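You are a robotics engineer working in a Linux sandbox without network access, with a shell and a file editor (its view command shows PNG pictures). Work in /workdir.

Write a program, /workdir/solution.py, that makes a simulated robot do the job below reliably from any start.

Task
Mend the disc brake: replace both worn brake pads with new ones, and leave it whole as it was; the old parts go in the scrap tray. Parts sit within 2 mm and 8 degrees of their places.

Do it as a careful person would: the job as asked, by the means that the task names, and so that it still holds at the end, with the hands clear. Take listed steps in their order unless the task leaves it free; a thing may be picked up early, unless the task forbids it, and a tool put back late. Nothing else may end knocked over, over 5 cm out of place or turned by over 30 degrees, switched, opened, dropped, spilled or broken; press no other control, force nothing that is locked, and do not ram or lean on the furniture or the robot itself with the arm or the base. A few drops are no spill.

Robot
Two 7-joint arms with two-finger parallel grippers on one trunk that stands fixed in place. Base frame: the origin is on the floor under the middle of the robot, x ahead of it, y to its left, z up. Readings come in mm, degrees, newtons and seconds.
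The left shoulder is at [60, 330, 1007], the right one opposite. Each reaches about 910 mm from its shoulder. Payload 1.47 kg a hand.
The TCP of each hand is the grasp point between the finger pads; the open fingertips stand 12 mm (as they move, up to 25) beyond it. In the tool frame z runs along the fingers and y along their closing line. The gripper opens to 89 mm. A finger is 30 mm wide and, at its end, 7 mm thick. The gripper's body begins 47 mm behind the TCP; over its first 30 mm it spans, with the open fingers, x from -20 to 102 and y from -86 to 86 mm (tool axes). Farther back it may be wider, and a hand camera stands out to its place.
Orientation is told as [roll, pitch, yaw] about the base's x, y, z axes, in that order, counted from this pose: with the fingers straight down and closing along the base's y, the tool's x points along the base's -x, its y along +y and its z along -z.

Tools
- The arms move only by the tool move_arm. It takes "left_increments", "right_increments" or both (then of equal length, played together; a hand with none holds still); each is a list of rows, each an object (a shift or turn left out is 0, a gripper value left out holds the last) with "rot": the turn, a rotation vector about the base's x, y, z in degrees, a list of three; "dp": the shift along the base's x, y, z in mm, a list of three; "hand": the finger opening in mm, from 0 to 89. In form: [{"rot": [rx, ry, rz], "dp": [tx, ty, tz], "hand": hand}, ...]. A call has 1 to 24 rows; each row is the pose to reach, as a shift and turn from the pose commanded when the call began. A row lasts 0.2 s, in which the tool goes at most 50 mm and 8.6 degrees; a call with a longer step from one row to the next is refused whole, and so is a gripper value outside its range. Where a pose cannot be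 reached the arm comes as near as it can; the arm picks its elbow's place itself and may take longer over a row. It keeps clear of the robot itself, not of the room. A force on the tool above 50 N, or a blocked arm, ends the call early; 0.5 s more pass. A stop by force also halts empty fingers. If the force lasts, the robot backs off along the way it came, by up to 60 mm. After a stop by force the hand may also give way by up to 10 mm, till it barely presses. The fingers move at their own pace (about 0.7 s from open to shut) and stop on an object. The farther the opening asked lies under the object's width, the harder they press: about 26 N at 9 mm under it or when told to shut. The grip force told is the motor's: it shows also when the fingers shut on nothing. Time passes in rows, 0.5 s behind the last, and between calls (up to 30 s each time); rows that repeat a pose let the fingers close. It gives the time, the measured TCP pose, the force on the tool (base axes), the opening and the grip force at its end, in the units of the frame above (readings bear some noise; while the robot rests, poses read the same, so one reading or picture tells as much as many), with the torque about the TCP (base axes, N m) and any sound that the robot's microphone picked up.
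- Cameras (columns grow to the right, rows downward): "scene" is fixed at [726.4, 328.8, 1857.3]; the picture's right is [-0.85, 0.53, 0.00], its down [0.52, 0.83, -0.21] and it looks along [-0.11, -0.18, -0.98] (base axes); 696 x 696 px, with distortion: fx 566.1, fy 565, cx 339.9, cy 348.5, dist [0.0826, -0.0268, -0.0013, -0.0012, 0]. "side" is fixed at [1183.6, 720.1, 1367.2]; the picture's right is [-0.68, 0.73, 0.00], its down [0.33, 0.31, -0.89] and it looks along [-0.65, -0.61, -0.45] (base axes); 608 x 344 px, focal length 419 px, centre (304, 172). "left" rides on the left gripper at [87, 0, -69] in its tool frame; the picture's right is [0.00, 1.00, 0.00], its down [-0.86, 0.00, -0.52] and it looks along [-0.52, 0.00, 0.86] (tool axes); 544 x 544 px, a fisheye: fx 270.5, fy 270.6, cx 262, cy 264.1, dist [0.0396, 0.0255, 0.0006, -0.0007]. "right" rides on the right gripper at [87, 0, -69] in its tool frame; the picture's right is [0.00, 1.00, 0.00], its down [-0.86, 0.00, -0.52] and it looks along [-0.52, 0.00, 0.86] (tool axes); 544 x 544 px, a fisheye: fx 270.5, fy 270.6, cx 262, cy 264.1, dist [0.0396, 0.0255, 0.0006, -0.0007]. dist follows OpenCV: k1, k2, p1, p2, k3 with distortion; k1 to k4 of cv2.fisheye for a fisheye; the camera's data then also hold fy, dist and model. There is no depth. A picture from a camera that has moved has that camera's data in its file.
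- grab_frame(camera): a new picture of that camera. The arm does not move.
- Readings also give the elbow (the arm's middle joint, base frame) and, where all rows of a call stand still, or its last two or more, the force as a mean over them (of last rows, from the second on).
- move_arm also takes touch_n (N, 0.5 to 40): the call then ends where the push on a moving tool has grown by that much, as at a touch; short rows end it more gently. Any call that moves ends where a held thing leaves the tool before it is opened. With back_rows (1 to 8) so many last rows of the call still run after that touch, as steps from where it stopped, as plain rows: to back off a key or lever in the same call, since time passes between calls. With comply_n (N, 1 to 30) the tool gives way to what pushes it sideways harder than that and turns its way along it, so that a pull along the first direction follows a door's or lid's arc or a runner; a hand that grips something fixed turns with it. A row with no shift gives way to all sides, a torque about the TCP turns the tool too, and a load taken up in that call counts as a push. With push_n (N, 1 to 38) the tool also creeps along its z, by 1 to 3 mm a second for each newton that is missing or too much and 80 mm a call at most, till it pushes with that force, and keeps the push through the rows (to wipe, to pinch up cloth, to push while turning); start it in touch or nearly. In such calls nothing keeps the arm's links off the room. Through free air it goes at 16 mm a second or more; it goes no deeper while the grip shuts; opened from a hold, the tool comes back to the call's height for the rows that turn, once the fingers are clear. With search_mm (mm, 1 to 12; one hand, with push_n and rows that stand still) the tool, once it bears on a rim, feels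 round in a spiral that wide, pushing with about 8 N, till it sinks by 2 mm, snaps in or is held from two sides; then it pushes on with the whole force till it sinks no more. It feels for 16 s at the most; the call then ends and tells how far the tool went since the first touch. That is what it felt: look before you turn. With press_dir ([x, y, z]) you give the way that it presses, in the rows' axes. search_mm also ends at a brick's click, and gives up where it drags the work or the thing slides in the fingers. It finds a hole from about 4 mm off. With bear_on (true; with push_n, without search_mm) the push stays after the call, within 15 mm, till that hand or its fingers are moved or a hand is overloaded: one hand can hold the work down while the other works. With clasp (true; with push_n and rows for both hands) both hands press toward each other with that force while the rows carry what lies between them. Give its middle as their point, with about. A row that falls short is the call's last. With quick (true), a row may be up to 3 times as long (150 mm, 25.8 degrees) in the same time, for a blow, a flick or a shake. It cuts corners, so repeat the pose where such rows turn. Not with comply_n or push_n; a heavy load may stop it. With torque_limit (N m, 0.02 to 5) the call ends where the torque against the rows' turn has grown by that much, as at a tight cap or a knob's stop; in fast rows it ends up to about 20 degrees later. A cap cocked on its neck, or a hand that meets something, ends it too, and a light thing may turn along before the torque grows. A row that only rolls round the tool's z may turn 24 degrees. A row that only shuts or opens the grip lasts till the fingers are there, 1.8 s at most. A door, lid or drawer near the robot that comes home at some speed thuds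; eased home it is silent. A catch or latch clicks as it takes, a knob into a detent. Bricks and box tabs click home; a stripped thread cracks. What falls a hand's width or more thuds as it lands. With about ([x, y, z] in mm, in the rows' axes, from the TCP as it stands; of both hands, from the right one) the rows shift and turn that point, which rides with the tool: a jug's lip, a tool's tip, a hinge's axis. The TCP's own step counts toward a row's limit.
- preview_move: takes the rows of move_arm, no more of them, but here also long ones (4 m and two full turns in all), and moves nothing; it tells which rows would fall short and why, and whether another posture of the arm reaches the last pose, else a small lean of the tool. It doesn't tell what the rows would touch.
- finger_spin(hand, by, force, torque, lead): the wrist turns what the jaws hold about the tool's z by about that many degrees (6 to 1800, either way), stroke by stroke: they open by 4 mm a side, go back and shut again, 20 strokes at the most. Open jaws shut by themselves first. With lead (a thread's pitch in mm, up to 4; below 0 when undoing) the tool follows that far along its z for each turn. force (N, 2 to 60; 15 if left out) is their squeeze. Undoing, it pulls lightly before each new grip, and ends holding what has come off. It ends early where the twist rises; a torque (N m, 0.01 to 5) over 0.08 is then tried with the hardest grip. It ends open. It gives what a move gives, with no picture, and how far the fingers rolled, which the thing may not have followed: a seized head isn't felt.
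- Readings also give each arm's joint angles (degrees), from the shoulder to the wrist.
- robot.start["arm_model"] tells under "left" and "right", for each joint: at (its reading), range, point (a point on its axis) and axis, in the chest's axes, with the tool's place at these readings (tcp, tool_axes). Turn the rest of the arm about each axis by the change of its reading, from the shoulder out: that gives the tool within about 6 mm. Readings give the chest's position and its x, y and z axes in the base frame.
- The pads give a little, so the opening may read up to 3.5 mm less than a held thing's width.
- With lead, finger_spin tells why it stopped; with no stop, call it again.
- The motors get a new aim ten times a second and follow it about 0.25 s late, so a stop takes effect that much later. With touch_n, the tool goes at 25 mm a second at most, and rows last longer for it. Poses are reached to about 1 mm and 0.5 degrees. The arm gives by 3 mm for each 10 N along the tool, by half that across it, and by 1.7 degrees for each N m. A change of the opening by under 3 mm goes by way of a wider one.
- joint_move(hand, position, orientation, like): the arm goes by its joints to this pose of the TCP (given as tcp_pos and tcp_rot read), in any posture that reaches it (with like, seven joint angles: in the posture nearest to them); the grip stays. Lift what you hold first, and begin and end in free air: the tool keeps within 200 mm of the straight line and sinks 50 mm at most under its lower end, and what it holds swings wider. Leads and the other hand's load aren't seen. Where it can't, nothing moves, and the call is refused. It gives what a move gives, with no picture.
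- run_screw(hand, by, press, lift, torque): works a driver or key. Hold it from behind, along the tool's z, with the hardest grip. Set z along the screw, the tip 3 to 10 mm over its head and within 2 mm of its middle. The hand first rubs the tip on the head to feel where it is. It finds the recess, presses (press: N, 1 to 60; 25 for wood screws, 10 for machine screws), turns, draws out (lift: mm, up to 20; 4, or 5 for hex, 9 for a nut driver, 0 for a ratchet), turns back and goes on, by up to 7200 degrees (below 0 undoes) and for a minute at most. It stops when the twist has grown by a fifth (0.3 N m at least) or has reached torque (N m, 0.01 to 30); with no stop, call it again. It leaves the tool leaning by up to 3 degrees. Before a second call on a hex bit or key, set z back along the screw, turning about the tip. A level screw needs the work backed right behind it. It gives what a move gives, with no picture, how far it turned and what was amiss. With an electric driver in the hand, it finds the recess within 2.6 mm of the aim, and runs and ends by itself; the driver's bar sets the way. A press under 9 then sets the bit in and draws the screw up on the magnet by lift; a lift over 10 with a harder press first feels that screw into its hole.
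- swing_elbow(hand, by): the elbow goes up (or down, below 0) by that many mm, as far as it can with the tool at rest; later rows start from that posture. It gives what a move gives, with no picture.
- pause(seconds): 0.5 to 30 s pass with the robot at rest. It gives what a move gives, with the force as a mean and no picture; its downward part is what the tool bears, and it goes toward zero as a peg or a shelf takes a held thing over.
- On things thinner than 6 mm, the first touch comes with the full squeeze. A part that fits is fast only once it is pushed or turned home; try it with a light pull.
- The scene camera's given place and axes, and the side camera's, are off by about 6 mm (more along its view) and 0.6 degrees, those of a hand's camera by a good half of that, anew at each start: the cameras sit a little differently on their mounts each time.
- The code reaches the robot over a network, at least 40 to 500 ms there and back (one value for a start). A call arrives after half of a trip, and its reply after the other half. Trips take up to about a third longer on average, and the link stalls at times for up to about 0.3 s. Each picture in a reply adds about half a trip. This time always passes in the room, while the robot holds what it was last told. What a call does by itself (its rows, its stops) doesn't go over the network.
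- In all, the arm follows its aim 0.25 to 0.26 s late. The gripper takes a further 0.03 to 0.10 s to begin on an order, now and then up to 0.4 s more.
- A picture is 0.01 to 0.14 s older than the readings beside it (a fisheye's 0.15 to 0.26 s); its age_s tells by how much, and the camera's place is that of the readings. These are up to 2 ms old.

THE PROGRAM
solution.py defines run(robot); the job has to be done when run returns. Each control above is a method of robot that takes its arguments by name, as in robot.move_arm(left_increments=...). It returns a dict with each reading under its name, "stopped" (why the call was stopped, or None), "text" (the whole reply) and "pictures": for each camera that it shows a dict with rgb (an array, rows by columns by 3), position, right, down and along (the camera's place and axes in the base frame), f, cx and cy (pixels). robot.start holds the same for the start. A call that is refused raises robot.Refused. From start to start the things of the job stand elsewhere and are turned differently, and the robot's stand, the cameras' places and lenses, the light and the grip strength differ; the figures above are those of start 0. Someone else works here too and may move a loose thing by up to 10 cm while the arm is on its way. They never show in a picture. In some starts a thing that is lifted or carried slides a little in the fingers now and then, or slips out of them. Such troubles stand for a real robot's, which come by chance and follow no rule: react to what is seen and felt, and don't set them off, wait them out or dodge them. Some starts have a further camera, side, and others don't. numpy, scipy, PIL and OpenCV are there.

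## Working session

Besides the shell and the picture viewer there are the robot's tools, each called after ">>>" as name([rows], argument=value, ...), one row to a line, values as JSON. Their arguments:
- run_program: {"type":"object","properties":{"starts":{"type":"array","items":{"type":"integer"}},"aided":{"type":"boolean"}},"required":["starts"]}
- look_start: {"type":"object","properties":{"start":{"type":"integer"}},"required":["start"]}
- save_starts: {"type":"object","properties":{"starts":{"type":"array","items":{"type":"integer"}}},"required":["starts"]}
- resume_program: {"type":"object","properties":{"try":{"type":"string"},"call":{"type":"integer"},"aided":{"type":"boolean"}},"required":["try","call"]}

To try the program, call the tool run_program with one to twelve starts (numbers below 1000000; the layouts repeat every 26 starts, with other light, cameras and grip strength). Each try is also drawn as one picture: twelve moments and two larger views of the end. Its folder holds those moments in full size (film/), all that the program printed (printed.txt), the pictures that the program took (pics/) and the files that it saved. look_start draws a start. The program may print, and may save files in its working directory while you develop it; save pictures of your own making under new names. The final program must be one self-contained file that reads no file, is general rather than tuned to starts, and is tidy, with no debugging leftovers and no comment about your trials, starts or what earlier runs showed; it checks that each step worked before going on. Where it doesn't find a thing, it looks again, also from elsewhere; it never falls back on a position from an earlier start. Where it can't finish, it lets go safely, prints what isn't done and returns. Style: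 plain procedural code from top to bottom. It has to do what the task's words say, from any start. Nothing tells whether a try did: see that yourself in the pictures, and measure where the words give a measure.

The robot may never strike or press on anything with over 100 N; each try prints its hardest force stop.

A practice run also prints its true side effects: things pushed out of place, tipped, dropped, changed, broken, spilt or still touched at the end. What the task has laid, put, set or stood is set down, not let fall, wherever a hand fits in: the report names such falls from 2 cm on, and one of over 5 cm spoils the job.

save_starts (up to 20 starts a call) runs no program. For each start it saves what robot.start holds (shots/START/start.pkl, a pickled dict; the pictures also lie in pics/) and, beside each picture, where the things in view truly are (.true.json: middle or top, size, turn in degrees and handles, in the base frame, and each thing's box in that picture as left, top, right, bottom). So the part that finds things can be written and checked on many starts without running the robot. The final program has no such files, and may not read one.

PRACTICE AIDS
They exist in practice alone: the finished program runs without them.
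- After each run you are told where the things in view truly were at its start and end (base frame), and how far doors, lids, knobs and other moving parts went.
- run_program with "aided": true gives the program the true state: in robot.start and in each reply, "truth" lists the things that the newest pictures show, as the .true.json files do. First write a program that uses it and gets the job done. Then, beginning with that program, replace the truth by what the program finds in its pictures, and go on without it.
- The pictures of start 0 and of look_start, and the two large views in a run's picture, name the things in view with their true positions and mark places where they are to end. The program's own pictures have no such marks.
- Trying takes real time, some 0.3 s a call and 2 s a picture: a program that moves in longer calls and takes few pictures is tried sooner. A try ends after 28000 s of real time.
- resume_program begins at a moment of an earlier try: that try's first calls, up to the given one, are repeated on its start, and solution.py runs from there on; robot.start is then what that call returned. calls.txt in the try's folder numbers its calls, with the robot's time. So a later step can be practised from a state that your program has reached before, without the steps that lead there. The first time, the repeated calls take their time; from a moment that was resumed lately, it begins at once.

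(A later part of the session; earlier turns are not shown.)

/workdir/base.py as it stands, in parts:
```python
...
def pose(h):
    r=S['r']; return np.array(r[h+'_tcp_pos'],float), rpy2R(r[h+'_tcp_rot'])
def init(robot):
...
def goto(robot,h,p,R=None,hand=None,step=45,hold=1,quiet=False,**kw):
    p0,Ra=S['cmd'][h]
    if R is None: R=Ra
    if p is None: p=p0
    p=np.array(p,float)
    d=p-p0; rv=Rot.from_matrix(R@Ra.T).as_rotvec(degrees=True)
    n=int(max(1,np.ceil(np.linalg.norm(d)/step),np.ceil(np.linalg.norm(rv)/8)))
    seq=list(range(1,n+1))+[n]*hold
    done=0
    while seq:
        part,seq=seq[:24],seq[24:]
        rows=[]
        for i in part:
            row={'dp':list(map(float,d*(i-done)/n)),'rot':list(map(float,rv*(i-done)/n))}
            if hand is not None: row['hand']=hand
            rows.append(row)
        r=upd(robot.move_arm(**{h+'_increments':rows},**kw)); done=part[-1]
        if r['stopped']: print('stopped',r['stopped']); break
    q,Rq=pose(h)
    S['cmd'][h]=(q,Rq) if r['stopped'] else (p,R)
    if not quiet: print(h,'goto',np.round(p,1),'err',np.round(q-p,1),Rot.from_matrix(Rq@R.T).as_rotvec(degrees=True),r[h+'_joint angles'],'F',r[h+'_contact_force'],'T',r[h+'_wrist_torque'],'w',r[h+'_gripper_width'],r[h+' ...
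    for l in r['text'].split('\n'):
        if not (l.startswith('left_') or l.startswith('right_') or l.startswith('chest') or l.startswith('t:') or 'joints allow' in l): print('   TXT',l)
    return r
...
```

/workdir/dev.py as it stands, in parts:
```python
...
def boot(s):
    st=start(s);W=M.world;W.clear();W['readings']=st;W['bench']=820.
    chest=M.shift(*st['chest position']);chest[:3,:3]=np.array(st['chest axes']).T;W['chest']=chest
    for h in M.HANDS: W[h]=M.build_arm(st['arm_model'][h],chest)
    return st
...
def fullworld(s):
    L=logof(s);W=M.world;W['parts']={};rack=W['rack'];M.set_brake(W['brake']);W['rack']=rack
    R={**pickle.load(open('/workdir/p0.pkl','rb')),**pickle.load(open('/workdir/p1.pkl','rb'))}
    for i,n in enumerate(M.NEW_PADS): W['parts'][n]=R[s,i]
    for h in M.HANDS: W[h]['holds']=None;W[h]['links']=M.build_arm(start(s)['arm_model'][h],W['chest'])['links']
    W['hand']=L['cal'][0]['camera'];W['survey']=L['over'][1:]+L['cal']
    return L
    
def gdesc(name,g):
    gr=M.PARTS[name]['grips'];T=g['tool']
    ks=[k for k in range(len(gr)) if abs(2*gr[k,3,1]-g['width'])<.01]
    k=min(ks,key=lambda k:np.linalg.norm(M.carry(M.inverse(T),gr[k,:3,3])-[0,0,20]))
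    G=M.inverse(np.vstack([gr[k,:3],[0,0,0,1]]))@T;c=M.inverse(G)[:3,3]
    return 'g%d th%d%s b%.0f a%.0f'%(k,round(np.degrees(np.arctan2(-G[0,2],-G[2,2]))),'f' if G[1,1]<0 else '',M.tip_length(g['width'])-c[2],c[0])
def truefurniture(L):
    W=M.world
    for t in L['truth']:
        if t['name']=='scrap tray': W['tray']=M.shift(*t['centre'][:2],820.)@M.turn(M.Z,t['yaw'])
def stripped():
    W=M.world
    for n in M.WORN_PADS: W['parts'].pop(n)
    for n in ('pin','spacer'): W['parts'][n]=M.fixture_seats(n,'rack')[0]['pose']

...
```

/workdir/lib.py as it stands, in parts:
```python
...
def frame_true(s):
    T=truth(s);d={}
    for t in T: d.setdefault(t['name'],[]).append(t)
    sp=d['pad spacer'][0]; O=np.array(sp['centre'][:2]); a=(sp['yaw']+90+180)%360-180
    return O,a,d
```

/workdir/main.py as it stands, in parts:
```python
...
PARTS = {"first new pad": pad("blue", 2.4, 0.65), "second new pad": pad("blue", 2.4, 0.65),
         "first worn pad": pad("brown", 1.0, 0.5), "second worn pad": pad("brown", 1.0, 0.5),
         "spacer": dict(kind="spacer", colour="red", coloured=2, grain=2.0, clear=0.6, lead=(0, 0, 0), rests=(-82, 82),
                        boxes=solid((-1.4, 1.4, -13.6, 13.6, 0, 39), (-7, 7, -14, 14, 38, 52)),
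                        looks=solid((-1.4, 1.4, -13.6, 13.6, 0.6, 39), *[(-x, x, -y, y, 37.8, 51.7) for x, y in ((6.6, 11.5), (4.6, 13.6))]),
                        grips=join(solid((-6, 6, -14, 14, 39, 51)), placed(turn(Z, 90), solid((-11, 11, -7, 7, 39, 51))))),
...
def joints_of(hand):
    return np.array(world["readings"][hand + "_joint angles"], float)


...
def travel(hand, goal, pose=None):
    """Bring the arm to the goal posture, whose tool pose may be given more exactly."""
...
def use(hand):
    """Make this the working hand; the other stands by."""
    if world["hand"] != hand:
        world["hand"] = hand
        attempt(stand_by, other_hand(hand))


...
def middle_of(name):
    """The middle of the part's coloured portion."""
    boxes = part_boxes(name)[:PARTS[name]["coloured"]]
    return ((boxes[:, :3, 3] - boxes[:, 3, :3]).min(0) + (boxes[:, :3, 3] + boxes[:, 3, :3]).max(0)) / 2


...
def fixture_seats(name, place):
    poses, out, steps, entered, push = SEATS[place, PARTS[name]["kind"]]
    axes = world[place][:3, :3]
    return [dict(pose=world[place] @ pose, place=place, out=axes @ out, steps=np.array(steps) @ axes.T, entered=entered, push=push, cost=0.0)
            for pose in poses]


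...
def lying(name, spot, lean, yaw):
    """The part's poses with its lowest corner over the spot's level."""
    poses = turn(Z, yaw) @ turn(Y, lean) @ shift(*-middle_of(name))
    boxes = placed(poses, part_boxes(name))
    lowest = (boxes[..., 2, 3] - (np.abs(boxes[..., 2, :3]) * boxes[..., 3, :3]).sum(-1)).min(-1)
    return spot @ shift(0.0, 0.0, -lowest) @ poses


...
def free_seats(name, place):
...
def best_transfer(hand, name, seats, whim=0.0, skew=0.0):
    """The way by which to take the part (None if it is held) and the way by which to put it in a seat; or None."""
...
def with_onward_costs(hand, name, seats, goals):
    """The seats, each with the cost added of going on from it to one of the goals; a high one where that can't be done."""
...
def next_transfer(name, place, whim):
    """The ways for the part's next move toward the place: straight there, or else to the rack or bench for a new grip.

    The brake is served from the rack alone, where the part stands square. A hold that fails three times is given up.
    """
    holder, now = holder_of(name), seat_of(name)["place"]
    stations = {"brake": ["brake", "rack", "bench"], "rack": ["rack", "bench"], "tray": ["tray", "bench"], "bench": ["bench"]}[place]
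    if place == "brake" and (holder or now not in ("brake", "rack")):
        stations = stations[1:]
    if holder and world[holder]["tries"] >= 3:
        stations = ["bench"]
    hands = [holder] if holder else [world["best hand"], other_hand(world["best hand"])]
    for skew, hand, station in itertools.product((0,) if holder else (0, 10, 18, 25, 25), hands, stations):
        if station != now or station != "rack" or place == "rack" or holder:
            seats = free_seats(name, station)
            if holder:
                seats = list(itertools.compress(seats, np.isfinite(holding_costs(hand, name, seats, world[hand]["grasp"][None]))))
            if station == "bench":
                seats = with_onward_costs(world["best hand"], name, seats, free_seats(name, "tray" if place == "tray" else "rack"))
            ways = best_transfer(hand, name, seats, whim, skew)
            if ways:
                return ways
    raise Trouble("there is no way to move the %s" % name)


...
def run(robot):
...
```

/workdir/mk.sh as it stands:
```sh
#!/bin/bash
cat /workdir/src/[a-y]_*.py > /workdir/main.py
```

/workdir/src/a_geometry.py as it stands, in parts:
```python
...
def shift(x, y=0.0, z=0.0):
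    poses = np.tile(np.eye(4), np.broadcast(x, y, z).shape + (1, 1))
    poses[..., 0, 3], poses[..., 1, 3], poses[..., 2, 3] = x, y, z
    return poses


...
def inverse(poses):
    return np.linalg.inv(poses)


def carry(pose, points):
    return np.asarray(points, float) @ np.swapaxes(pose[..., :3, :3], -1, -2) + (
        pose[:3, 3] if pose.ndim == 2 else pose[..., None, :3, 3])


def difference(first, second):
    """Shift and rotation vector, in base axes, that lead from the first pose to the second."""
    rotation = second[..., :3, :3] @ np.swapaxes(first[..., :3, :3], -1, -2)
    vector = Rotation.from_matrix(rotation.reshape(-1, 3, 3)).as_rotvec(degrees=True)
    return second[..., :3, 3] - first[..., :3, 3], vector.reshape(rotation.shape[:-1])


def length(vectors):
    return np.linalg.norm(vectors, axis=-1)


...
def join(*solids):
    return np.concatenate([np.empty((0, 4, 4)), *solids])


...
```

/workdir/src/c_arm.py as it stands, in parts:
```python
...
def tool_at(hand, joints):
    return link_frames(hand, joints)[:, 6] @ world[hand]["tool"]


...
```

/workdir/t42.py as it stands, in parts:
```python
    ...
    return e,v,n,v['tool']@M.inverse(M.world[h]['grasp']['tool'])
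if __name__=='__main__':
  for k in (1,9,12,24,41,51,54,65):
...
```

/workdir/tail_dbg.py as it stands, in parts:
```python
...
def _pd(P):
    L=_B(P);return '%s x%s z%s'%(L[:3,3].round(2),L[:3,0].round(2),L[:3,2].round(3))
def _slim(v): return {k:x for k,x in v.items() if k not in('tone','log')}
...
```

```bash
cd /workdir; cat t48.py; cat lib.py | head -60; python3 - <<'E'
from dev import *
for s in range(26):
    O,a,d=frame_true(s); print(s,np.round(O),round(a))
E
```

```text
from dev import *
import time
# smoke test of the changed planning / take_in code
e=entry('025_start60',19);W=M.world;W['right']['tries']=1
t=time.time();r=M.next_transfer('first new pad','brake',1);print(r[1]['seat']['place'],time.time()-t)
for i in (4,7,20,23,28,46,50):
    e=entry('025_start60',i);M.take_in(e['name'],e['pose']);o,r=M.difference(e['pose'],M.world['parts'][e['name']]);print(i,o,r)
    if i in(20,28):
        for h in M.HANDS: M.world[h]['tries']=0
        print(M.next_transfer(e['name'],'brake',0)[1]['seat']['place'])
import pickle, json, glob, numpy as np, cv2
def start(s): return pickle.load(open(f'/workdir/shots/{s}/start.pkl','rb'))
def truth(s):
    allt=[]
    for f in glob.glob(f'/workdir/shots/{s}/pics/*.true.json'):
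        for t in json.load(open(f))['things']:
            t=dict(t); t.pop('box',None)
            if t not in allt: allt.append(t)
    return allt
def project(c,P):
    P=np.atleast_2d(np.asarray(P,float))-np.asarray(c['position'])
    x=P@np.asarray(c['right']);y=P@np.asarray(c['down']);z=P@np.asarray(c['along'])
    fy=c.get('fy',c['f']); m=c.get('model')
    if m=='fisheye':
        r=np.hypot(x,y)+1e-12; th=np.arctan2(r,z); k=c['dist']
        td=th*(1+k[0]*th**2+k[1]*th**4+k[2]*th**6+k[3]*th**8)
        a=x/r*td;b=y/r*td
    else:
        a=x/z;b=y/z
        if 'dist' in c:
            k=c['dist'];r2=a*a+b*b;g=1+k[0]*r2+k[1]*r2**2+k[4]*r2**3
            a,b=a*g+2*k[2]*a*b+k[3]*(r2+2*a*a), b*g+k[2]*(r2+2*b*b)+2*k[3]*a*b
    return np.stack([c['f']*a+c['cx'],fy*b+c['cy']],-1)
def save(n,rgb): cv2.imwrite(n,np.ascontiguousarray(rgb[...,::-1]))
def loadpic(p):
    c=json.load(open(p.replace('.png','.json')))
    c={k:(np.array(v) if isinstance(v,list) else v) for k,v in c.items()}
    c['rgb']=cv2.imread(p)[...,::-1].copy()
    return c
def ortho(c,ctr,half,res=2.0,z=None):
    n=int(2*half*res)
    u=(np.arange(n)-n/2+.5)/res
    X,Y=np.meshgrid(u,u)
    P=np.stack([ctr[0]-Y,ctr[1]-X,np.full_like(X,ctr[2])],-1).reshape(-1,3)
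    uv=project(c,P).reshape(n,n,2).astype(np.float32)
    return cv2.remap(c['rgb'],uv[...,0],uv[...,1],cv2.INTER_CUBIC)
def crop(c,P,half=80,scale=6,gamma=1.0):
    u,v=project(c,P)[0]
    M=np.array([[scale,0,(half-u)*scale],[0,scale,(half-v)*scale]],float)
    im=cv2.warpAffine(c['rgb'],M,(int(2*half*scale),)*2,flags=cv2.INTER_CUBIC)
    if gamma!=1: im=(255*(im/255.)**gamma).astype(np.uint8)
    return im
def grid(ims,n):
    ims=list(ims)
    while len(ims)%n: ims.append(ims[0]*0)
    return np.vstack([np.hstack(ims[i:i+n]) for i in range(0,len(ims),n)])
from scipy.spatial.transform import Rotation as Rot
R0=np.diag([-1.,1,-1])
def rpy2R(r): return Rot.from_euler('xyz',r,degrees=True).as_matrix()@R0
def virt(c,target,up,f,size):
    # re-render as a pinhole camera looking at target
    a=np.array(target,float)-c['position'];a/=np.linalg.norm(a)
    r=np.cross(a,up);r/=np.linalg.norm(r);d=np.cross(a,r)
    W,H=size
    X,Y=np.meshgrid((np.arange(W)-W/2)/f,(np.arange(H)-H/2)/f)
    P=c['position']+100*(a+X[...,None]*r+Y[...,None]*d)
    uv=project(c,P.reshape(-1,3)).reshape(H,W,2).astype(np.float32)
    return dict(rgb=cv2.remap(c['rgb'],uv[...,0],uv[...,1],cv2.INTER_CUBIC),position=c['position'],right=r,down=d,along=a,f=f,cx=W/2,cy=H/2)
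def planeview(c,o,ex,ey,xr,yr,res,gamma=1,gridstep=10):
    # picture on the plane o+x*ex+y*ey; y upward
0 [550.  10.] 0
1 [400.  60.] 0
2 [ 660. -100.] -90
3 [660.  50.] -90
4 [ 573. -431.] -135
5 [660. -50.] -90
6 [550.  10.] 0
7 [550.  10.] 0
8 [ 550. -190.] 0
9 [650.  10.] 0
10 [537. -99.] -45
11 [ 660. -100.] -90
12 [650.  10.] 0
13 [500. -40.] 0
14 [600. -40.] 0
15 [450.  10.] 0
16 [400. -40.] 0
17 [500. -40.] 0
18 [600.  60.] 0
19 [ 660. -100.] -90
20 [450.  10.] 0
21 [660. -50.] -90
22 [ 467. -467.] -135
23 [660.  50.] -90
24 [608. -28.] -45
25 [650.  10.] 0
```

```bash
cd /workdir; cat > dry.py <<'E'
from dev import *
import time,sys,os
W=M.world
def setarm(h,j,op=None):
    T=M.tool_at(h,np.array(j)[None])[0];R=W['readings']=dict(W['readings'])
    R[h+'_joint angles']=list(j);R[h+'_tcp_pos']=T[:3,3];R[h+'_tcp_rot']=M.Rotation.from_matrix((T@M.DOWNWARD)[:3,:3]).as_euler('xyz',degrees=True)
    if op is not None: R[h+'_gripper_width']=op
    W[h]['aim']=T
HOPS=[0]
def hop(h,j,aim=None,halvings=3): HOPS[0]+=1;setarm(h,j)
M.hop=hop
def pd(P):
    L=M.inverse(W['brake'])@P;return '%s x%s z%s'%(L[:3,3].round(0),L[:3,0].round(1),L[:3,2].round(1))
def take(name,way):
    h=way['hand'];M.use(h);setarm(h,M.joints_of(h),float(way['grasp']['opening']));M.travel(h,way['joints'])
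    setarm(h,way['joints'],float(way['grasp']['width']));W[h].update(holds=name,grasp=way['grasp'].copy(),tries=0)
def put(name,way):
    h=way['hand'];W[h]['tries']+=1;M.travel(h,way['joints']);W[h]['holds']=None;P=way['seat']['pose']
    if way['seat']['place'] in('tray','bench'):
        x,y,_=M.carry(P,M.middle_of(name));c=M.lying(name,M.shift(x,y,W['bench']+4*(way['seat']['place']=='tray')),M.PARTS[name]['rests'],np.degrees(np.arctan2(-P[0,1],P[1,1])))
        P=min(c,key=lambda q:M.length(M.difference(P,q)[1]))
    W['parts'][name]=P
def find(name): W['unsure'].discard(name);M.use(W['best hand'])
M.take,M.put,M.find=take,put,find
M.gripping=lambda h:True
class Rb:
    def pause(s,seconds): return W['readings']
_nt=M.next_transfer;N=[0];OUT=[]
def nt(name,place,*a):
    t=time.process_time();r=_nt(name,place,*a);N[0]+=1
    OUT.append('  %s -> %s %s %s %s cpu%.0f'%(name,r[1]['seat']['place'],r[1]['hand'],gdesc(name,r[1]['grasp']),pd(r[1]['seat']['pose']),time.process_time()-t))
    if N[0]>30: raise SystemError('loop')
    return r
M.next_transfer=nt
def setup(s):
    L=fullworld(s);truefurniture(L);W.update(robot=Rb(),unsure=set(),surveyed=True)
    spans={h:M.length(W['brake'][:3,3]-W[h]['points'][0])-15*(h=='right') for h in M.HANDS}
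    W['best hand']=M.choose_hand() if hasattr(M,'choose_hand') else 'right' if spans['right']<620 else min(spans,key=spans.get)
    for h in M.HANDS: W[h]['gauged']=True
    W['hand']=None;M.use(W['best hand']);return L
if __name__=='__main__':
  for s in map(int,sys.argv[1:]):
    setup(s);N[0]=0;OUT.clear();t=time.time()
    M.survey=lambda v:None;M.wake=lambda r:None
    at=M.attempt
    def attempt(action,*a):
        try: action(*a)
        except M.Trouble as e: OUT.append('  Setback: %s'%e);return False
        return True
    M.attempt=attempt
    try: M.run(None)
    except SystemError: print('LOOP')
    print('==',s,W['best hand'],'n',N[0],'%.0fs'%(time.time()-t));print('\n'.join(OUT),flush=True)
E
export OMP_NUM_THREADS=1; ./mk.sh; mkdir -p o2; (timeout 550 python3 dry.py 0 2 4 6 8 10 12 14 16 18 20 22 24 > o2/a.txt 2>&1 &) ; timeout 550 python3 dry.py 1 3 5 7 9 11 13 15 17 19 21 23 25 > o2/b.txt 2>&1; grep -hE "^==|LOOP|Not done|Error" o2/a.txt o2/b.txt
```

```text
== 0 right n 12 15s
== 2 right n 11 10s
== 4 right n 12 15s
== 6 right n 11 11s
== 8 right n 12 13s
== 10 right n 12 14s
== 12 right n 11 10s
== 14 right n 12 67s
LOOP
== 16 right n 31 95s
== 18 left n 10 6s
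== 20 right n 11 9s
== 22 right n 12 14s
== 24 right n 13 17s
LOOP
== 1 right n 31 86s
== 3 left n 12 14s
LOOP
== 5 right n 31 28s
== 7 right n 12 15s
== 9 right n 10 6s
== 11 right n 12 13s
== 13 right n 12 16s
LOOP
== 15 right n 31 125s
== 17 right n 12 12s
== 19 right n 12 14s
LOOP
== 21 right n 31 36s
== 23 left n 10 6s
== 25 right n 10 6s
```

```bash
cd /workdir; for s in 16 1 5 15 21 14 24 18 3; do cat o2/a.txt o2/b.txt | awk -v s=$s '/^==/{p=($2==s);n=0} p&&n++<16' ; done
```

```text
== 16 right n 31 95s
  pin -> bench right g0 th0 b2 a-10 [144.  85.   6.] x[-1.  -0.  -0.1] z[-0.1 -0.   1. ] cpu1
  pin -> rack right g0 th15 b1 a-7 [-133. -125.   22.] x[ 1. -0.  0.] z[0. 0. 1.] cpu0
  spacer -> rack right g0 th0f b4 a0 [   5. -125.    8.] x[ 1. -0.  0.] z[0. 0. 1.] cpu0
  first worn pad -> tray right g0 th30f b8 a-7 [-115.  176.    4.] x[-0.   0.5  0.9] z[ 0.  -0.9  0.5] cpu1
  second worn pad -> tray right g0 th30f b8 a-0 [-115.   93.    4.] x[ 0.  -0.5  0.9] z[-0.   0.9  0.5] cpu1
  first new pad -> bench right g1 th90 b4 a4 [90. 46.  4.] x[ 0.  -0.1  1. ] z[ 0.  -1.  -0.1] cpu3
  first new pad -> bench right g1 th90 b4 a0 [ 101. -137.    4.] x[-0.  -0.1  1. ] z[-0.5 -0.9 -0.1] cpu3
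  first new pad -> rack right g0 th30f b4 a-10 [ -83. -125.    8.] x[ 1. -0.  0.] z[0. 0. 1.] cpu0
  first new pad -> brake right g0 th15f b8 a0 [ 4.  0. 70.] x[ 1. -0.  0.] z[0. 0. 1.] cpu1
  second new pad -> bench right g1 th75 b-0 a-3 [ 90. 106.   4.] x[ 0.  -0.1  1. ] z[ 0.  -1.  -0.1] cpu3
  second new pad -> bench right g1 th90 b4 a0 [90. 46.  4.] x[ 0.  -0.1  1. ] z[ 0.  -1.  -0.1] cpu4
  second new pad -> bench right g1 th90 b4 a0 [ 90. 106.   4.] x[ 0.  -0.1  1. ] z[ 0.  -1.  -0.1] cpu4
  second new pad -> bench right g1 th90 b4 a0 [90. 46.  4.] x[ 0.  -0.1  1. ] z[ 0.  -1.  -0.1] cpu4
  second new pad -> bench right g1 th90 b4 a0 [ 90. 106.   4.] x[ 0.  -0.1  1. ] z[ 0.  -1.  -0.1] cpu3
  second new pad -> bench right g1 th90 b4 a0 [90. 46.  4.] x[ 0.  -0.1  1. ] z[ 0.  -1.  -0.1] cpu4
== 1 right n 31 86s
  second new pad -> bench right g0 th105f b2 a7 [  90. -134.    4.] x[ 0.  -0.1  1. ] z[ 0.  -1.  -0.1] cpu4
  second new pad -> rack right g0 th45f b4 a-10 [ -40. -125.    8.] x[-1.  0.  0.] z[0. 0. 1.] cpu0
  pin -> rack right g0 th0f b2 a10 [-133. -125.   22.] x[ 1. -0.  0.] z[0. 0. 1.] cpu0
  spacer -> rack right g0 th0f b4 a0 [   5. -125.    8.] x[ 1. -0.  0.] z[0. 0. 1.] cpu0
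  first worn pad -> tray right g0 th30f b8 a-7 [-115.  176.    4.] x[-0.   0.5  0.9] z[ 0.  -0.9  0.5] cpu1
  second worn pad -> tray right g0 th30f b8 a-0 [-115.   94.    4.] x[ 0.  -0.5  0.9] z[-0.   0.9  0.5] cpu1
  first new pad -> bench right g2 th90f b4 a-3 [ 109. -166.    4.] x[-0.1  0.   1. ] z[-0.9  0.5 -0.1] cpu2
  first new pad -> bench right g1 th90f b4 a0 [101. 103.   4.] x[-0.  -0.1  1. ] z[-0.5 -0.9 -0.1] cpu3
  first new pad -> bench right g1 th90 b4 a0 [101. 103.   4.] x[-0.  -0.1  1. ] z[-0.5 -0.9 -0.1] cpu3
  first new pad -> bench right g1 th90 b4 a0 [101. 103.   4.] x[-0.  -0.1  1. ] z[-0.5 -0.9 -0.1] cpu3
  first new pad -> bench right g1 th90 b4 a0 [101. 103.   4.] x[-0.  -0.1  1. ] z[-0.5 -0.9 -0.1] cpu4
  first new pad -> bench right g1 th90 b4 a0 [101. 103.   4.] x[-0.  -0.1  1. ] z[-0.5 -0.9 -0.1] cpu4
  first new pad -> bench right g1 th90 b4 a0 [101. 103.   4.] x[-0.  -0.1  1. ] z[-0.5 -0.9 -0.1] cpu4
  first new pad -> bench right g1 th90 b4 a0 [101. 103.   4.] x[-0.  -0.1  1. ] z[-0.5 -0.9 -0.1] cpu3
  first new pad -> bench right g1 th90 b4 a0 [101. 103.   4.] x[-0.  -0.1  1. ] z[-0.5 -0.9 -0.1] cpu3
== 5 right n 31 28s
  second new pad -> bench right g2 th45f b-5 a-3 [ 109. -144.    4.] x[-0.1 -0.   1. ] z[-0.9 -0.5 -0.1] cpu3
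  second new pad -> rack right g0 th30f b2 a-10 [ -40. -125.    8.] x[-1.  0.  0.] z[0. 0. 1.] cpu0
  pin -> rack left g0 th-15f b1 a10 [-133. -125.   22.] x[ 1. -0.  0.] z[0. 0. 1.] cpu1
  spacer -> rack right g0 th0f b4 a0 [   5. -125.    8.] x[-1.  0.  0.] z[0. 0. 1.] cpu0
  first worn pad -> tray right g0 th15f b8 a-7 [-85.  81.   4.] x[0.1 0.5 0.9] z[-0.2 -0.8  0.5] cpu1
  second worn pad -> tray right g0 th0f b8 a-4 [-130.   29.    4.] x[-0.9  0.2  0.4] z[ 0.4 -0.1  0.9] cpu1
  first new pad -> bench right g1 th120 b-3 a-1 [ 101. -136.    4.] x[-0.  -0.1  1. ] z[-0.5 -0.9 -0.1] cpu2
  first new pad -> rack right g0 th30f b6 a-10 [ -84. -125.    8.] x[-1.  0.  0.] z[0. 0. 1.] cpu0
  first new pad -> brake right g5 th0f b0 a-5 [ 4.  0. 70.] x[1. 0. 0.] z[0. 0. 1.] cpu1
  second new pad -> brake right g0 th0f b13 a-7 [-4.  0. 70.] x[-1.  0.  0.] z[0. 0. 1.] cpu0
  spacer -> brake right g0 th0f b4 a0 [ 0.  0. 74.] x[1. 0. 0.] z[0. 0. 1.] cpu0
  pin -> bench right g0 th0f b2 a0 [147.  30.   6.] x[-0.5  0.9 -0.1] z[-0.1  0.1  1. ] cpu1
  pin -> rack right g0 th0f b2 a0 [-133. -125.   22.] x[ 1. -0.  0.] z[0. 0. 1.] cpu0
  pin -> bench right g0 th0f b2 a0 [147.  30.   6.] x[-0.5  0.9 -0.1] z[-0.1  0.1  1. ] cpu1
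  pin -> rack right g0 th0f b2 a0 [-133. -125.   22.] x[ 1. -0.  0.] z[0. 0. 1.] cpu0
== 15 right n 31 125s
  pin -> rack right g0 th0f b2 a10 [-133. -125.   22.] x[ 1. -0.  0.] z[0. 0. 1.] cpu0
  spacer -> rack right g0 th0f b4 a0 [   5. -125.    8.] x[ 1. -0.  0.] z[0. 0. 1.] cpu0
  first worn pad -> tray right g0 th30f b8 a-7 [-114.  176.    4.] x[0.  0.5 0.9] z[-0.  -0.9  0.5] cpu1
  second worn pad -> tray right g0 th30f b8 a-0 [-114.   94.    4.] x[-0.  -0.5  0.9] z[0.  0.9 0.5] cpu1
  first new pad -> bench right g3 th90 b4 a3 [ 90. 106.   4.] x[-0.  -0.1  1. ] z[-0.  -1.  -0.1] cpu5
  first new pad -> bench right g1 th90 b4 a0 [ 90. 106.   4.] x[-0.  -0.1  1. ] z[-0.  -1.  -0.1] cpu5
  first new pad -> bench right g1 th90 b4 a0 [ 90. 106.   4.] x[-0.  -0.1  1. ] z[-0.  -1.  -0.1] cpu4
  first new pad -> bench right g1 th90 b4 a0 [ 90. 106.   4.] x[-0.  -0.1  1. ] z[-0.  -1.  -0.1] cpu5
  first new pad -> bench right g1 th90 b4 a0 [ 90. 106.   4.] x[-0.  -0.1  1. ] z[-0.  -1.  -0.1] cpu5
  first new pad -> bench right g1 th90 b4 a0 [ 90. 106.   4.] x[-0.  -0.1  1. ] z[-0.  -1.  -0.1] cpu5
  first new pad -> bench right g1 th90 b4 a0 [ 90. 106.   4.] x[-0.  -0.1  1. ] z[-0.  -1.  -0.1] cpu5
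  first new pad -> bench right g1 th90 b4 a0 [ 90. 106.   4.] x[-0.  -0.1  1. ] z[-0.  -1.  -0.1] cpu5
  first new pad -> bench right g1 th90 b4 a0 [ 90. 106.   4.] x[-0.  -0.1  1. ] z[-0.  -1.  -0.1] cpu5
  first new pad -> bench right g1 th90 b4 a0 [ 90. 106.   4.] x[-0.  -0.1  1. ] z[-0.  -1.  -0.1] cpu5
  first new pad -> bench right g1 th90 b4 a0 [ 90. 106.   4.] x[-0.  -0.1  1. ] z[-0.  -1.  -0.1] cpu5
== 21 right n 31 36s
  pin -> rack left g0 th-15f b1 a10 [-133. -125.   22.] x[ 1. -0.  0.] z[0. 0. 1.] cpu1
  spacer -> rack right g0 th0f b4 a0 [   5. -125.    8.] x[-1.  0.  0.] z[0. 0. 1.] cpu0
  first worn pad -> tray right g0 th15f b8 a-7 [-131.   53.    4.] x[-0.2  0.5  0.9] z[ 0.3 -0.8  0.5] cpu1
  second worn pad -> tray right g0 th-15 b8 a-7 [-115.    7.    5.] x[ 0.2 -0.7 -0.7] z[ 0.2 -0.7  0.7] cpu1
  first new pad -> bench right g2 th75 b-0 a-3 [139. -24.   4.] x[0.  0.1 1. ] z[ 0.5  0.9 -0.1] cpu3
  first new pad -> bench right g5 th75f b-4 a1 [ 101. -137.    4.] x[-0.  -0.1  1. ] z[-0.5 -0.9 -0.1] cpu4
  first new pad -> rack right g0 th30f b4 a-10 [ -40. -125.    8.] x[-1.  0.  0.] z[0. 0. 1.] cpu0
  first new pad -> brake right g5 th0f b0 a-5 [ 4.  0. 70.] x[ 1. -0.  0.] z[0. 0. 1.] cpu1
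  second new pad -> bench right g3 th105 b-0 a3 [ 101. -137.    4.] x[-0.  -0.1  1. ] z[-0.5 -0.9 -0.1] cpu3
  second new pad -> rack right g0 th30f b4 a-10 [ -40. -125.    8.] x[-1.  0.  0.] z[0. 0. 1.] cpu0
  second new pad -> brake right g0 th0f b13 a-7 [-4.  0. 70.] x[-1.  0.  0.] z[0. 0. 1.] cpu1
  spacer -> brake right g0 th0f b4 a0 [ 0.  0. 74.] x[ 1. -0.  0.] z[0. 0. 1.] cpu0
  pin -> bench right g0 th0 b2 a-4 [84. 25.  6.] x[-1.   0.  -0.1] z[-0.1  0.   1. ] cpu2
  pin -> rack right g0 th0 b2 a-4 [-133. -125.   22.] x[ 1. -0.  0.] z[0. 0. 1.] cpu0
  pin -> bench right g0 th0 b2 a-4 [84. 25.  6.] x[-1.   0.  -0.1] z[-0.1  0.   1. ] cpu2
== 14 right n 12 67s
  pin -> rack right g0 th0f b2 a10 [-133. -125.   22.] x[ 1. -0.  0.] z[0. 0. 1.] cpu0
  spacer -> rack right g0 th0f b4 a0 [   5. -125.    8.] x[ 1. -0.  0.] z[0. 0. 1.] cpu0
  first worn pad -> tray right g0 th-15 b11 a7 [-115.  180.    5.] x[ 0.  -0.7 -0.7] z[ 0.  -0.7  0.7] cpu1
  second worn pad -> tray right g0 th30f b8 a-0 [-115.   94.    4.] x[ 0.  -0.5  0.9] z[-0.   0.9  0.5] cpu1
  first new pad -> bench right g0 th105 b2 a-4 [  90. -134.    4.] x[ 0.  -0.1  1. ] z[ 0.  -1.  -0.1] cpu4
  first new pad -> rack right g0 th45f b4 a-10 [ -40. -125.    8.] x[-1.  0.  0.] z[0. 0. 1.] cpu0
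  first new pad -> brake right g5 th0 b0 a5 [-4.  0. 70.] x[-1.  0.  0.] z[0. 0. 1.] cpu1
  Setback: there is no way to move the second new pad
  second new pad -> bench left g5 th-121f b4 a-10 [-161.   14.    2.] x[ 0.2 -0.3 -1. ] z[ 0.5 -0.8  0.3] cpu23
  second new pad -> rack right g5 th-30 b-3 a1 [ -84. -125.    8.] x[-1.  0.  0.] z[0. 0. 1.] cpu0
  second new pad -> brake right g0 th0 b8 a7 [ 4.  0. 70.] x[1. 0. 0.] z[0. 0. 1.] cpu1
  spacer -> brake right g0 th0f b4 a0 [ 0.  0. 74.] x[1. 0. 0.] z[0. 0. 1.] cpu0
  pin -> brake right g0 th0f b2 a10 [-18.   0.  95.] x[1. 0. 0.] z[0. 0. 1.] cpu0
LOOP
== 24 right n 13 17s
  pin -> rack right g0 th0f b2 a10 [-133. -125.   22.] x[ 1. -0.  0.] z[0. 0. 1.] cpu0
  spacer -> rack right g0 th0f b4 a0 [   5. -125.    8.] x[-1.  0.  0.] z[0. 0. 1.] cpu0
  first worn pad -> tray right g0 th15 b8 a7 [-77. -13.   4.] x[ 0.7 -0.1  0.7] z[-0.7  0.1  0.7] cpu1
  second worn pad -> tray right g0 th30f b8 a-0 [-138.   33.    4.] x[-0.3  0.4  0.9] z[ 0.5 -0.7  0.5] cpu1
  first new pad -> bench right g2 th90 b4 a7 [  96. -134.    4.] x[-0.  -0.1  1. ] z[-0.3 -1.  -0.1] cpu4
  first new pad -> rack right g0 th60 b4 a10 [ -40. -125.    8.] x[-1.  0.  0.] z[0. 0. 1.] cpu0
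  first new pad -> brake right g5 th0 b0 a5 [-4. -0. 70.] x[-1.  0.  0.] z[0. 0. 1.] cpu1
  second new pad -> bench right g3 th105 b-2 a-0 [ 105. -140.    4.] x[-0.1 -0.1  1. ] z[-0.7 -0.7 -0.1] cpu3
  second new pad -> bench right g1 th90f b4 a-4 [  85. -134.    4.] x[ 0.  -0.1  1. ] z[ 0.3 -1.  -0.1] cpu4
  second new pad -> rack right g0 th45f b4 a-10 [ -84. -125.    8.] x[-1.  0.  0.] z[0. 0. 1.] cpu0
  second new pad -> brake right g0 th0f b13 a-7 [ 4.  0. 70.] x[1. 0. 0.] z[0. 0. 1.] cpu1
  spacer -> brake right g0 th0f b4 a0 [-0.  0. 74.] x[1. 0. 0.] z[0. 0. 1.] cpu0
  pin -> brake right g0 th0f b2 a10 [-18.   0.  95.] x[1. 0. 0.] z[0. 0. 1.] cpu0
LOOP
== 18 left n 10 6s
  pin -> rack left g0 th0f b2 a10 [-133. -125.   22.] x[ 1. -0.  0.] z[0. 0. 1.] cpu0
  spacer -> rack left g0 th0f b4 a0 [   5. -125.    8.] x[ 1. -0.  0.] z[0. 0. 1.] cpu0
  first worn pad -> tray left g0 th-15 b8 a7 [-114.  180.    5.] x[-0.  -0.7 -0.7] z[-0.  -0.7  0.7] cpu1
  second worn pad -> tray left g0 th30f b8 a-0 [-115.   94.    4.] x[-0.  -0.5  0.9] z[0.  0.9 0.5] cpu1
  first new pad -> rack left g4 th0f b13 a-4 [ -83. -125.    8.] x[ 1. -0.  0.] z[0. 0. 1.] cpu0
  first new pad -> brake left g5 th0f b0 a-5 [ 4.  0. 70.] x[ 1. -0.  0.] z[0. 0. 1.] cpu1
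  second new pad -> rack left g0 th45f b1 a-10 [ -40. -125.    8.] x[-1.  0.  0.] z[0. 0. 1.] cpu0
  second new pad -> brake left g0 th0 b13 a7 [-4. -0. 70.] x[-1.  0.  0.] z[0. 0. 1.] cpu1
  spacer -> brake left g0 th0f b4 a0 [ 0. -0. 74.] x[ 1. -0.  0.] z[0. 0. 1.] cpu0
  pin -> brake left g0 th0f b2 a10 [-18.  -0.  95.] x[ 1. -0.  0.] z[0. 0. 1.] cpu0
The brake has its new pads, and the worn ones are in the scrap tray.
== 3 left n 12 14s
  pin -> rack left g0 th0 b2 a-10 [-133. -125.   22.] x[ 1. -0.  0.] z[0. 0. 1.] cpu0
  spacer -> rack left g0 th0f b4 a0 [   5. -125.    8.] x[ 1. -0.  0.] z[0. 0. 1.] cpu0
  first worn pad -> tray left g0 th-30 b8 a7 [142.  20.   5.] x[-0.7 -0.1 -0.7] z[-0.7 -0.1  0.7] cpu1
  second worn pad -> tray left g0 th30f b6 a-7 [83. 12.  4.] x[0.7 0.1 0.7] z[-0.7 -0.1  0.7] cpu1
  first new pad -> bench left g2 th90f b4 a0 [-71.   6.   4.] x[-0.1 -0.   1. ] z[-0.9 -0.5 -0.1] cpu4
  first new pad -> rack left g0 th45f b4 a-10 [ -40. -125.    8.] x[-1.  0.  0.] z[0. 0. 1.] cpu0
  first new pad -> brake left g5 th0 b0 a5 [-4. -0. 70.] x[-1.  0.  0.] z[0. 0. 1.] cpu1
  second new pad -> bench left g1 th90f b4 a-4 [-71.   6.   4.] x[-0.1 -0.   1. ] z[-0.9 -0.5 -0.1] cpu4
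  second new pad -> rack left g0 th45f b4 a-10 [ -40. -125.    8.] x[-1.  0.  0.] z[0. 0. 1.] cpu0
  second new pad -> brake left g0 th0f b13 a-7 [ 4.  0. 70.] x[ 1. -0.  0.] z[0. 0. 1.] cpu0
  spacer -> brake left g0 th0f b4 a0 [ 0.  0. 74.] x[ 1. -0.  0.] z[0. 0. 1.] cpu0
  pin -> brake left g0 th0 b2 a-10 [-18.   0.  95.] x[ 1. -0.  0.] z[0. 0. 1.] cpu0
LOOP
```

```bash
cd /workdir; cat > t50.py <<'E'
from dry import *
for s in (15,1,16,5):
    setup(s);stripped();name='first new pad'
    if s==1: W['parts']['second new pad']=M.fixture_seats(name,'rack')[3]['pose']
    seats=M.free_seats(name,'bench');goals=M.free_seats(name,'rack')
    print(s,len(seats),len(goals),{tuple((M.inverse(W['brake'])@x['pose']@np.append(M.middle_of(name),1))[:2].round()) for x in seats})
    for h in M.HANDS:
        t=time.time();on=M.with_onward_costs(h,name,seats,goals);c=np.array([x['cost'] for x in on]);print(h,(c<40).sum(),time.time()-t)
        keep=W['parts'][name]
        for k in np.argsort(c)[:8]:
            if c[k]>=40: break
            W['parts'][name]=on[k]['pose'];r=M.best_transfer(h,name,goals)
            print('  ',pd(on[k]['pose']),c[k].round(1),r and gdesc(name,r[1]['grasp']))
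        W['parts'][name]=keep
E
python3 t50.py
```

```text
15 144 4 {(np.float64(90.0), np.float64(85.0)), (np.float64(150.0), np.float64(85.0)), (np.float64(120.0), np.float64(-35.0)), (np.float64(90.0), np.float64(25.0)), (np.float64(150.0), np.float64(25.0)), (np.float64(-150.0), np.float64(-5.0))}
left 48 3.0975236892700195
   [161.  43.   2.] x[-0.2 -0.3 -1. ] z[-0.5 -0.8  0.3] 7.1 g5 th-30 b-3 a1
   [161. 103.   2.] x[-0.2 -0.3 -1. ] z[-0.5 -0.8  0.3] 7.1 g5 th-30 b-3 a1
   [131. -16.   2.] x[-0.2 -0.3 -1. ] z[-0.5 -0.8  0.3] 7.2 g5 th-30 b-3 a1
   [169.  35.   2.] x[-0.3 -0.2 -1. ] z[-0.8 -0.5  0.3] 7.3 g0 th-45 b4 a-7
   [-161.  -24.    2.] x[ 0.2  0.3 -1. ] z[0.5 0.8 0.3] 7.4 g5 th-30 b-3 a1
   [169.  95.   2.] x[-0.3 -0.2 -1. ] z[-0.8 -0.5  0.3] 7.4 g0 th-45 b4 a-7
   [172.  85.   2.] x[-0.3  0.  -1. ] z[-1.   0.   0.3] 7.4 g5 th-30 b-3 a1
   [ 90. 107.   2.] x[-0.  -0.3 -1. ] z[-0.  -1.   0.3] 7.4 g0 th-45 b4 a-7
right 31 2.660531520843506
   [172.  85.   2.] x[-0.3  0.  -1. ] z[-1.   0.   0.3] 7.1 g5 th-30 b-3 a1
   [169.  14.   2.] x[-0.3  0.2 -1. ] z[-0.8  0.5  0.3] 7.1 g5 th-30 b-3 a1
   [161.  43.   2.] x[-0.2 -0.3 -1. ] z[-0.5 -0.8  0.3] 7.1 g5 th-30 b-3 a1
   [161. 103.   2.] x[-0.2 -0.3 -1. ] z[-0.5 -0.8  0.3] 7.1 g5 th-30 b-3 a1
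   [131. -16.   2.] x[-0.2 -0.3 -1. ] z[-0.5 -0.8  0.3] 7.2 g5 th-30 b-3 a1
   [-161.   14.    2.] x[ 0.2 -0.3 -1. ] z[ 0.5 -0.8  0.3] 7.4 g5 th-30 b-3 a1
   [-128.   -5.    2.] x[-0.3  0.  -1. ] z[-1.   0.   0.3] 7.5 g5 th-30 b-3 a1
   [-131.  -16.    2.] x[-0.3  0.2 -1. ] z[-0.8  0.5  0.3] 7.6 g5 th-30 b-3 a1
1 144 2 {(np.float64(90.0), np.float64(85.0)), (np.float64(150.0), np.float64(85.0)), (np.float64(120.0), np.float64(-35.0)), (np.float64(90.0), np.float64(-155.0)), (np.float64(150.0), np.float64(25.0)), (np.float64(-150.0), np.float64(-5.0))}
left 34 2.0183017253875732
   [161.  44.   2.] x[-0.2 -0.3 -1. ] z[-0.5 -0.8  0.3] 7.1 g5 th-30 b-3 a1
   [161. 104.   2.] x[-0.2 -0.3 -1. ] z[-0.5 -0.8  0.3] 7.1 g5 th-30 b-3 a1
   [131. -16.   2.] x[-0.2 -0.3 -1. ] z[-0.5 -0.8  0.3] 7.1 g5 th-30 b-3 a1
   [  90. -177.    2.] x[-0.   0.3 -1. ] z[-0.   1.   0.3] 7.1 g5 th-30 b-3 a1
   [ 101. -136.    2.] x[-0.2 -0.3 -1. ] z[-0.5 -0.8  0.3] 7.2 g5 th-30 b-3 a1
   [172.  85.   2.] x[-0.3 -0.  -1. ] z[-1.  -0.   0.3] 7.2 g5 th-30 b-3 a1
   [ 112. -155.    2.] x[-0.3 -0.  -1. ] z[-1.  -0.   0.3] 7.5 g0 th-45 b4 a-7
   [169.  36.   2.] x[-0.3 -0.2 -1. ] z[-0.8 -0.5  0.3] 7.6 g0 th-45 b4 a-7
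right 14 1.3432843685150146
   [172.  85.   2.] x[-0.3 -0.  -1. ] z[-1.  -0.   0.3] 7.1 g5 th-30 b-3 a1
   [169.  14.   2.] x[-0.3  0.2 -1. ] z[-0.8  0.5  0.3] 7.1 g5 th-30 b-3 a1
   [161.  44.   2.] x[-0.2 -0.3 -1. ] z[-0.5 -0.8  0.3] 7.1 g5 th-30 b-3 a1
   [161. 104.   2.] x[-0.2 -0.3 -1. ] z[-0.5 -0.8  0.3] 7.2 g5 th-30 b-3 a1
   [131. -16.   2.] x[-0.2 -0.3 -1. ] z[-0.5 -0.8  0.3] 7.2 g5 th-30 b-3 a1
   [  90. -133.    2.] x[ 0.  -0.3 -1. ] z[ 0.  -1.   0.3] 7.2 g5 th-30 b-3 a1
   [ 101. -136.    2.] x[-0.2 -0.3 -1. ] z[-0.5 -0.8  0.3] 7.4 g5 th-30 b-3 a1
   [  90. -177.    2.] x[-0.   0.3 -1. ] z[-0.   1.   0.3] 7.4 g5 th-30 b-3 a1
16 144 4 {(np.float64(150.0), np.float64(85.0)), (np.float64(120.0), np.float64(-35.0)), (np.float64(90.0), np.float64(-155.0)), (np.float64(150.0), np.float64(25.0)), (np.float64(90.0), np.float64(25.0)), (np.float64(-150.0), np.float64(-5.0))}
left 40 2.625974178314209
   [161.  44.   2.] x[-0.2 -0.3 -1. ] z[-0.5 -0.8  0.3] 7.1 g5 th-30 b-3 a1
   [161. 104.   2.] x[-0.2 -0.3 -1. ] z[-0.5 -0.8  0.3] 7.1 g5 th-30 b-3 a1
   [172.  85.   2.] x[-0.3 -0.  -1. ] z[-1.  -0.   0.3] 7.2 g5 th-30 b-3 a1
   [131. -16.   2.] x[-0.2 -0.3 -1. ] z[-0.5 -0.8  0.3] 7.2 g5 th-30 b-3 a1
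   [  90. -177.    2.] x[-0.   0.3 -1. ] z[-0.   1.   0.3] 7.4 g5 th-30 b-3 a1
   [-161.  -24.    2.] x[ 0.2  0.3 -1. ] z[0.5 0.8 0.3] 7.4 g5 th-30 b-3 a1
   [ 109. -166.    2.] x[-0.3  0.2 -1. ] z[-0.8  0.5  0.3] 7.5 g0 th-45 b4 a-7
   [169.  36.   2.] x[-0.3 -0.2 -1. ] z[-0.8 -0.5  0.3] 7.6 g0 th-45 b4 a-7
right 20 2.017939805984497
   [169.  14.   2.] x[-0.3  0.2 -1. ] z[-0.8  0.5  0.3] 7.2 g5 th-30 b-3 a1
   [172.  85.   2.] x[-0.3 -0.  -1. ] z[-1.  -0.   0.3] 7.2 g5 th-30 b-3 a1
   [161. 104.   2.] x[-0.2 -0.3 -1. ] z[-0.5 -0.8  0.3] 7.2 g5 th-30 b-3 a1
   [161.  44.   2.] x[-0.2 -0.3 -1. ] z[-0.5 -0.8  0.3] 7.3 g5 th-30 b-3 a1
   [  90. -133.    2.] x[ 0.  -0.3 -1. ] z[ 0.  -1.   0.3] 7.3 g5 th-30 b-3 a1
   [131. -16.   2.] x[-0.2 -0.3 -1. ] z[-0.5 -0.8  0.3] 7.3 g5 th-30 b-3 a1
   [  90. -177.    2.] x[-0.   0.3 -1. ] z[-0.   1.   0.3] 7.4 g5 th-30 b-3 a1
   [ 101. -136.    2.] x[-0.2 -0.3 -1. ] z[-0.5 -0.8  0.3] 7.5 g5 th-30 b-3 a1
5 144 4 {(np.float64(90.0), np.float64(85.0)), (np.float64(150.0), np.float64(85.0)), (np.float64(120.0), np.float64(-35.0)), (np.float64(90.0), np.float64(-155.0)), (np.float64(150.0), np.float64(25.0)), (np.float64(90.0), np.float64(25.0))}
left 23 2.7586848735809326
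   [131. -16.   2.] x[-0.2 -0.3 -1. ] z[-0.5 -0.8  0.3] 7.1 g5 th-30 b-3 a1
   [  90. -133.    2.] x[-0.  -0.3 -1. ] z[-0.  -1.   0.3] 7.1 g5 th-30 b-3 a1
   [ 101. -136.    2.] x[-0.2 -0.3 -1. ] z[-0.5 -0.8  0.3] 7.1 g5 th-30 b-3 a1
   [161.  44.   2.] x[-0.2 -0.3 -1. ] z[-0.5 -0.8  0.3] 7.1 g5 th-30 b-3 a1
   [ 112. -155.    2.] x[-0.3  0.  -1. ] z[-1.   0.   0.3] 7.3 g0 th-45 b4 a-7
   [ 109. -166.    2.] x[-0.3  0.2 -1. ] z[-0.8  0.5  0.3] 7.3 g0 th-45 b4 a-7
   [161. 104.   2.] x[-0.2 -0.3 -1. ] z[-0.5 -0.8  0.3] 7.4 g5 th-30 b-3 a1
   [169.  36.   2.] x[-0.3 -0.2 -1. ] z[-0.8 -0.5  0.3] 7.6 g0 th-45 b4 a-7
right 14 2.457758665084839
   [ 101. -136.    2.] x[-0.2 -0.3 -1. ] z[-0.5 -0.8  0.3] 7.3 g5 th-30 b-3 a1
   [  90. -133.    2.] x[-0.  -0.3 -1. ] z[-0.  -1.   0.3] 7.4 g5 th-30 b-3 a1
   [ 112. -155.    2.] x[-0.3  0.  -1. ] z[-1.   0.   0.3] 7.9 g0 th-45 b4 a-7
   [172.  25.   2.] x[-0.3  0.  -1. ] z[-1.   0.   0.3] 8.0 g0 th-45 b4 a-7
   [169.  96.   2.] x[-0.3 -0.2 -1. ] z[-0.8 -0.5  0.3] 8.1 g0 th-45 b4 a-7
   [ 109. -144.    2.] x[-0.3 -0.2 -1. ] z[-0.8 -0.5  0.3] 8.1 g5 th-45 b0 a3
   [169.  36.   2.] x[-0.3 -0.2 -1. ] z[-0.8 -0.5  0.3] 8.2 g0 th-45 b4 a-7
   [ 109. -166.    2.] x[-0.3  0.2 -1. ] z[-0.8  0.5  0.3] 8.2 g0 th-45 b4 a-7
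```

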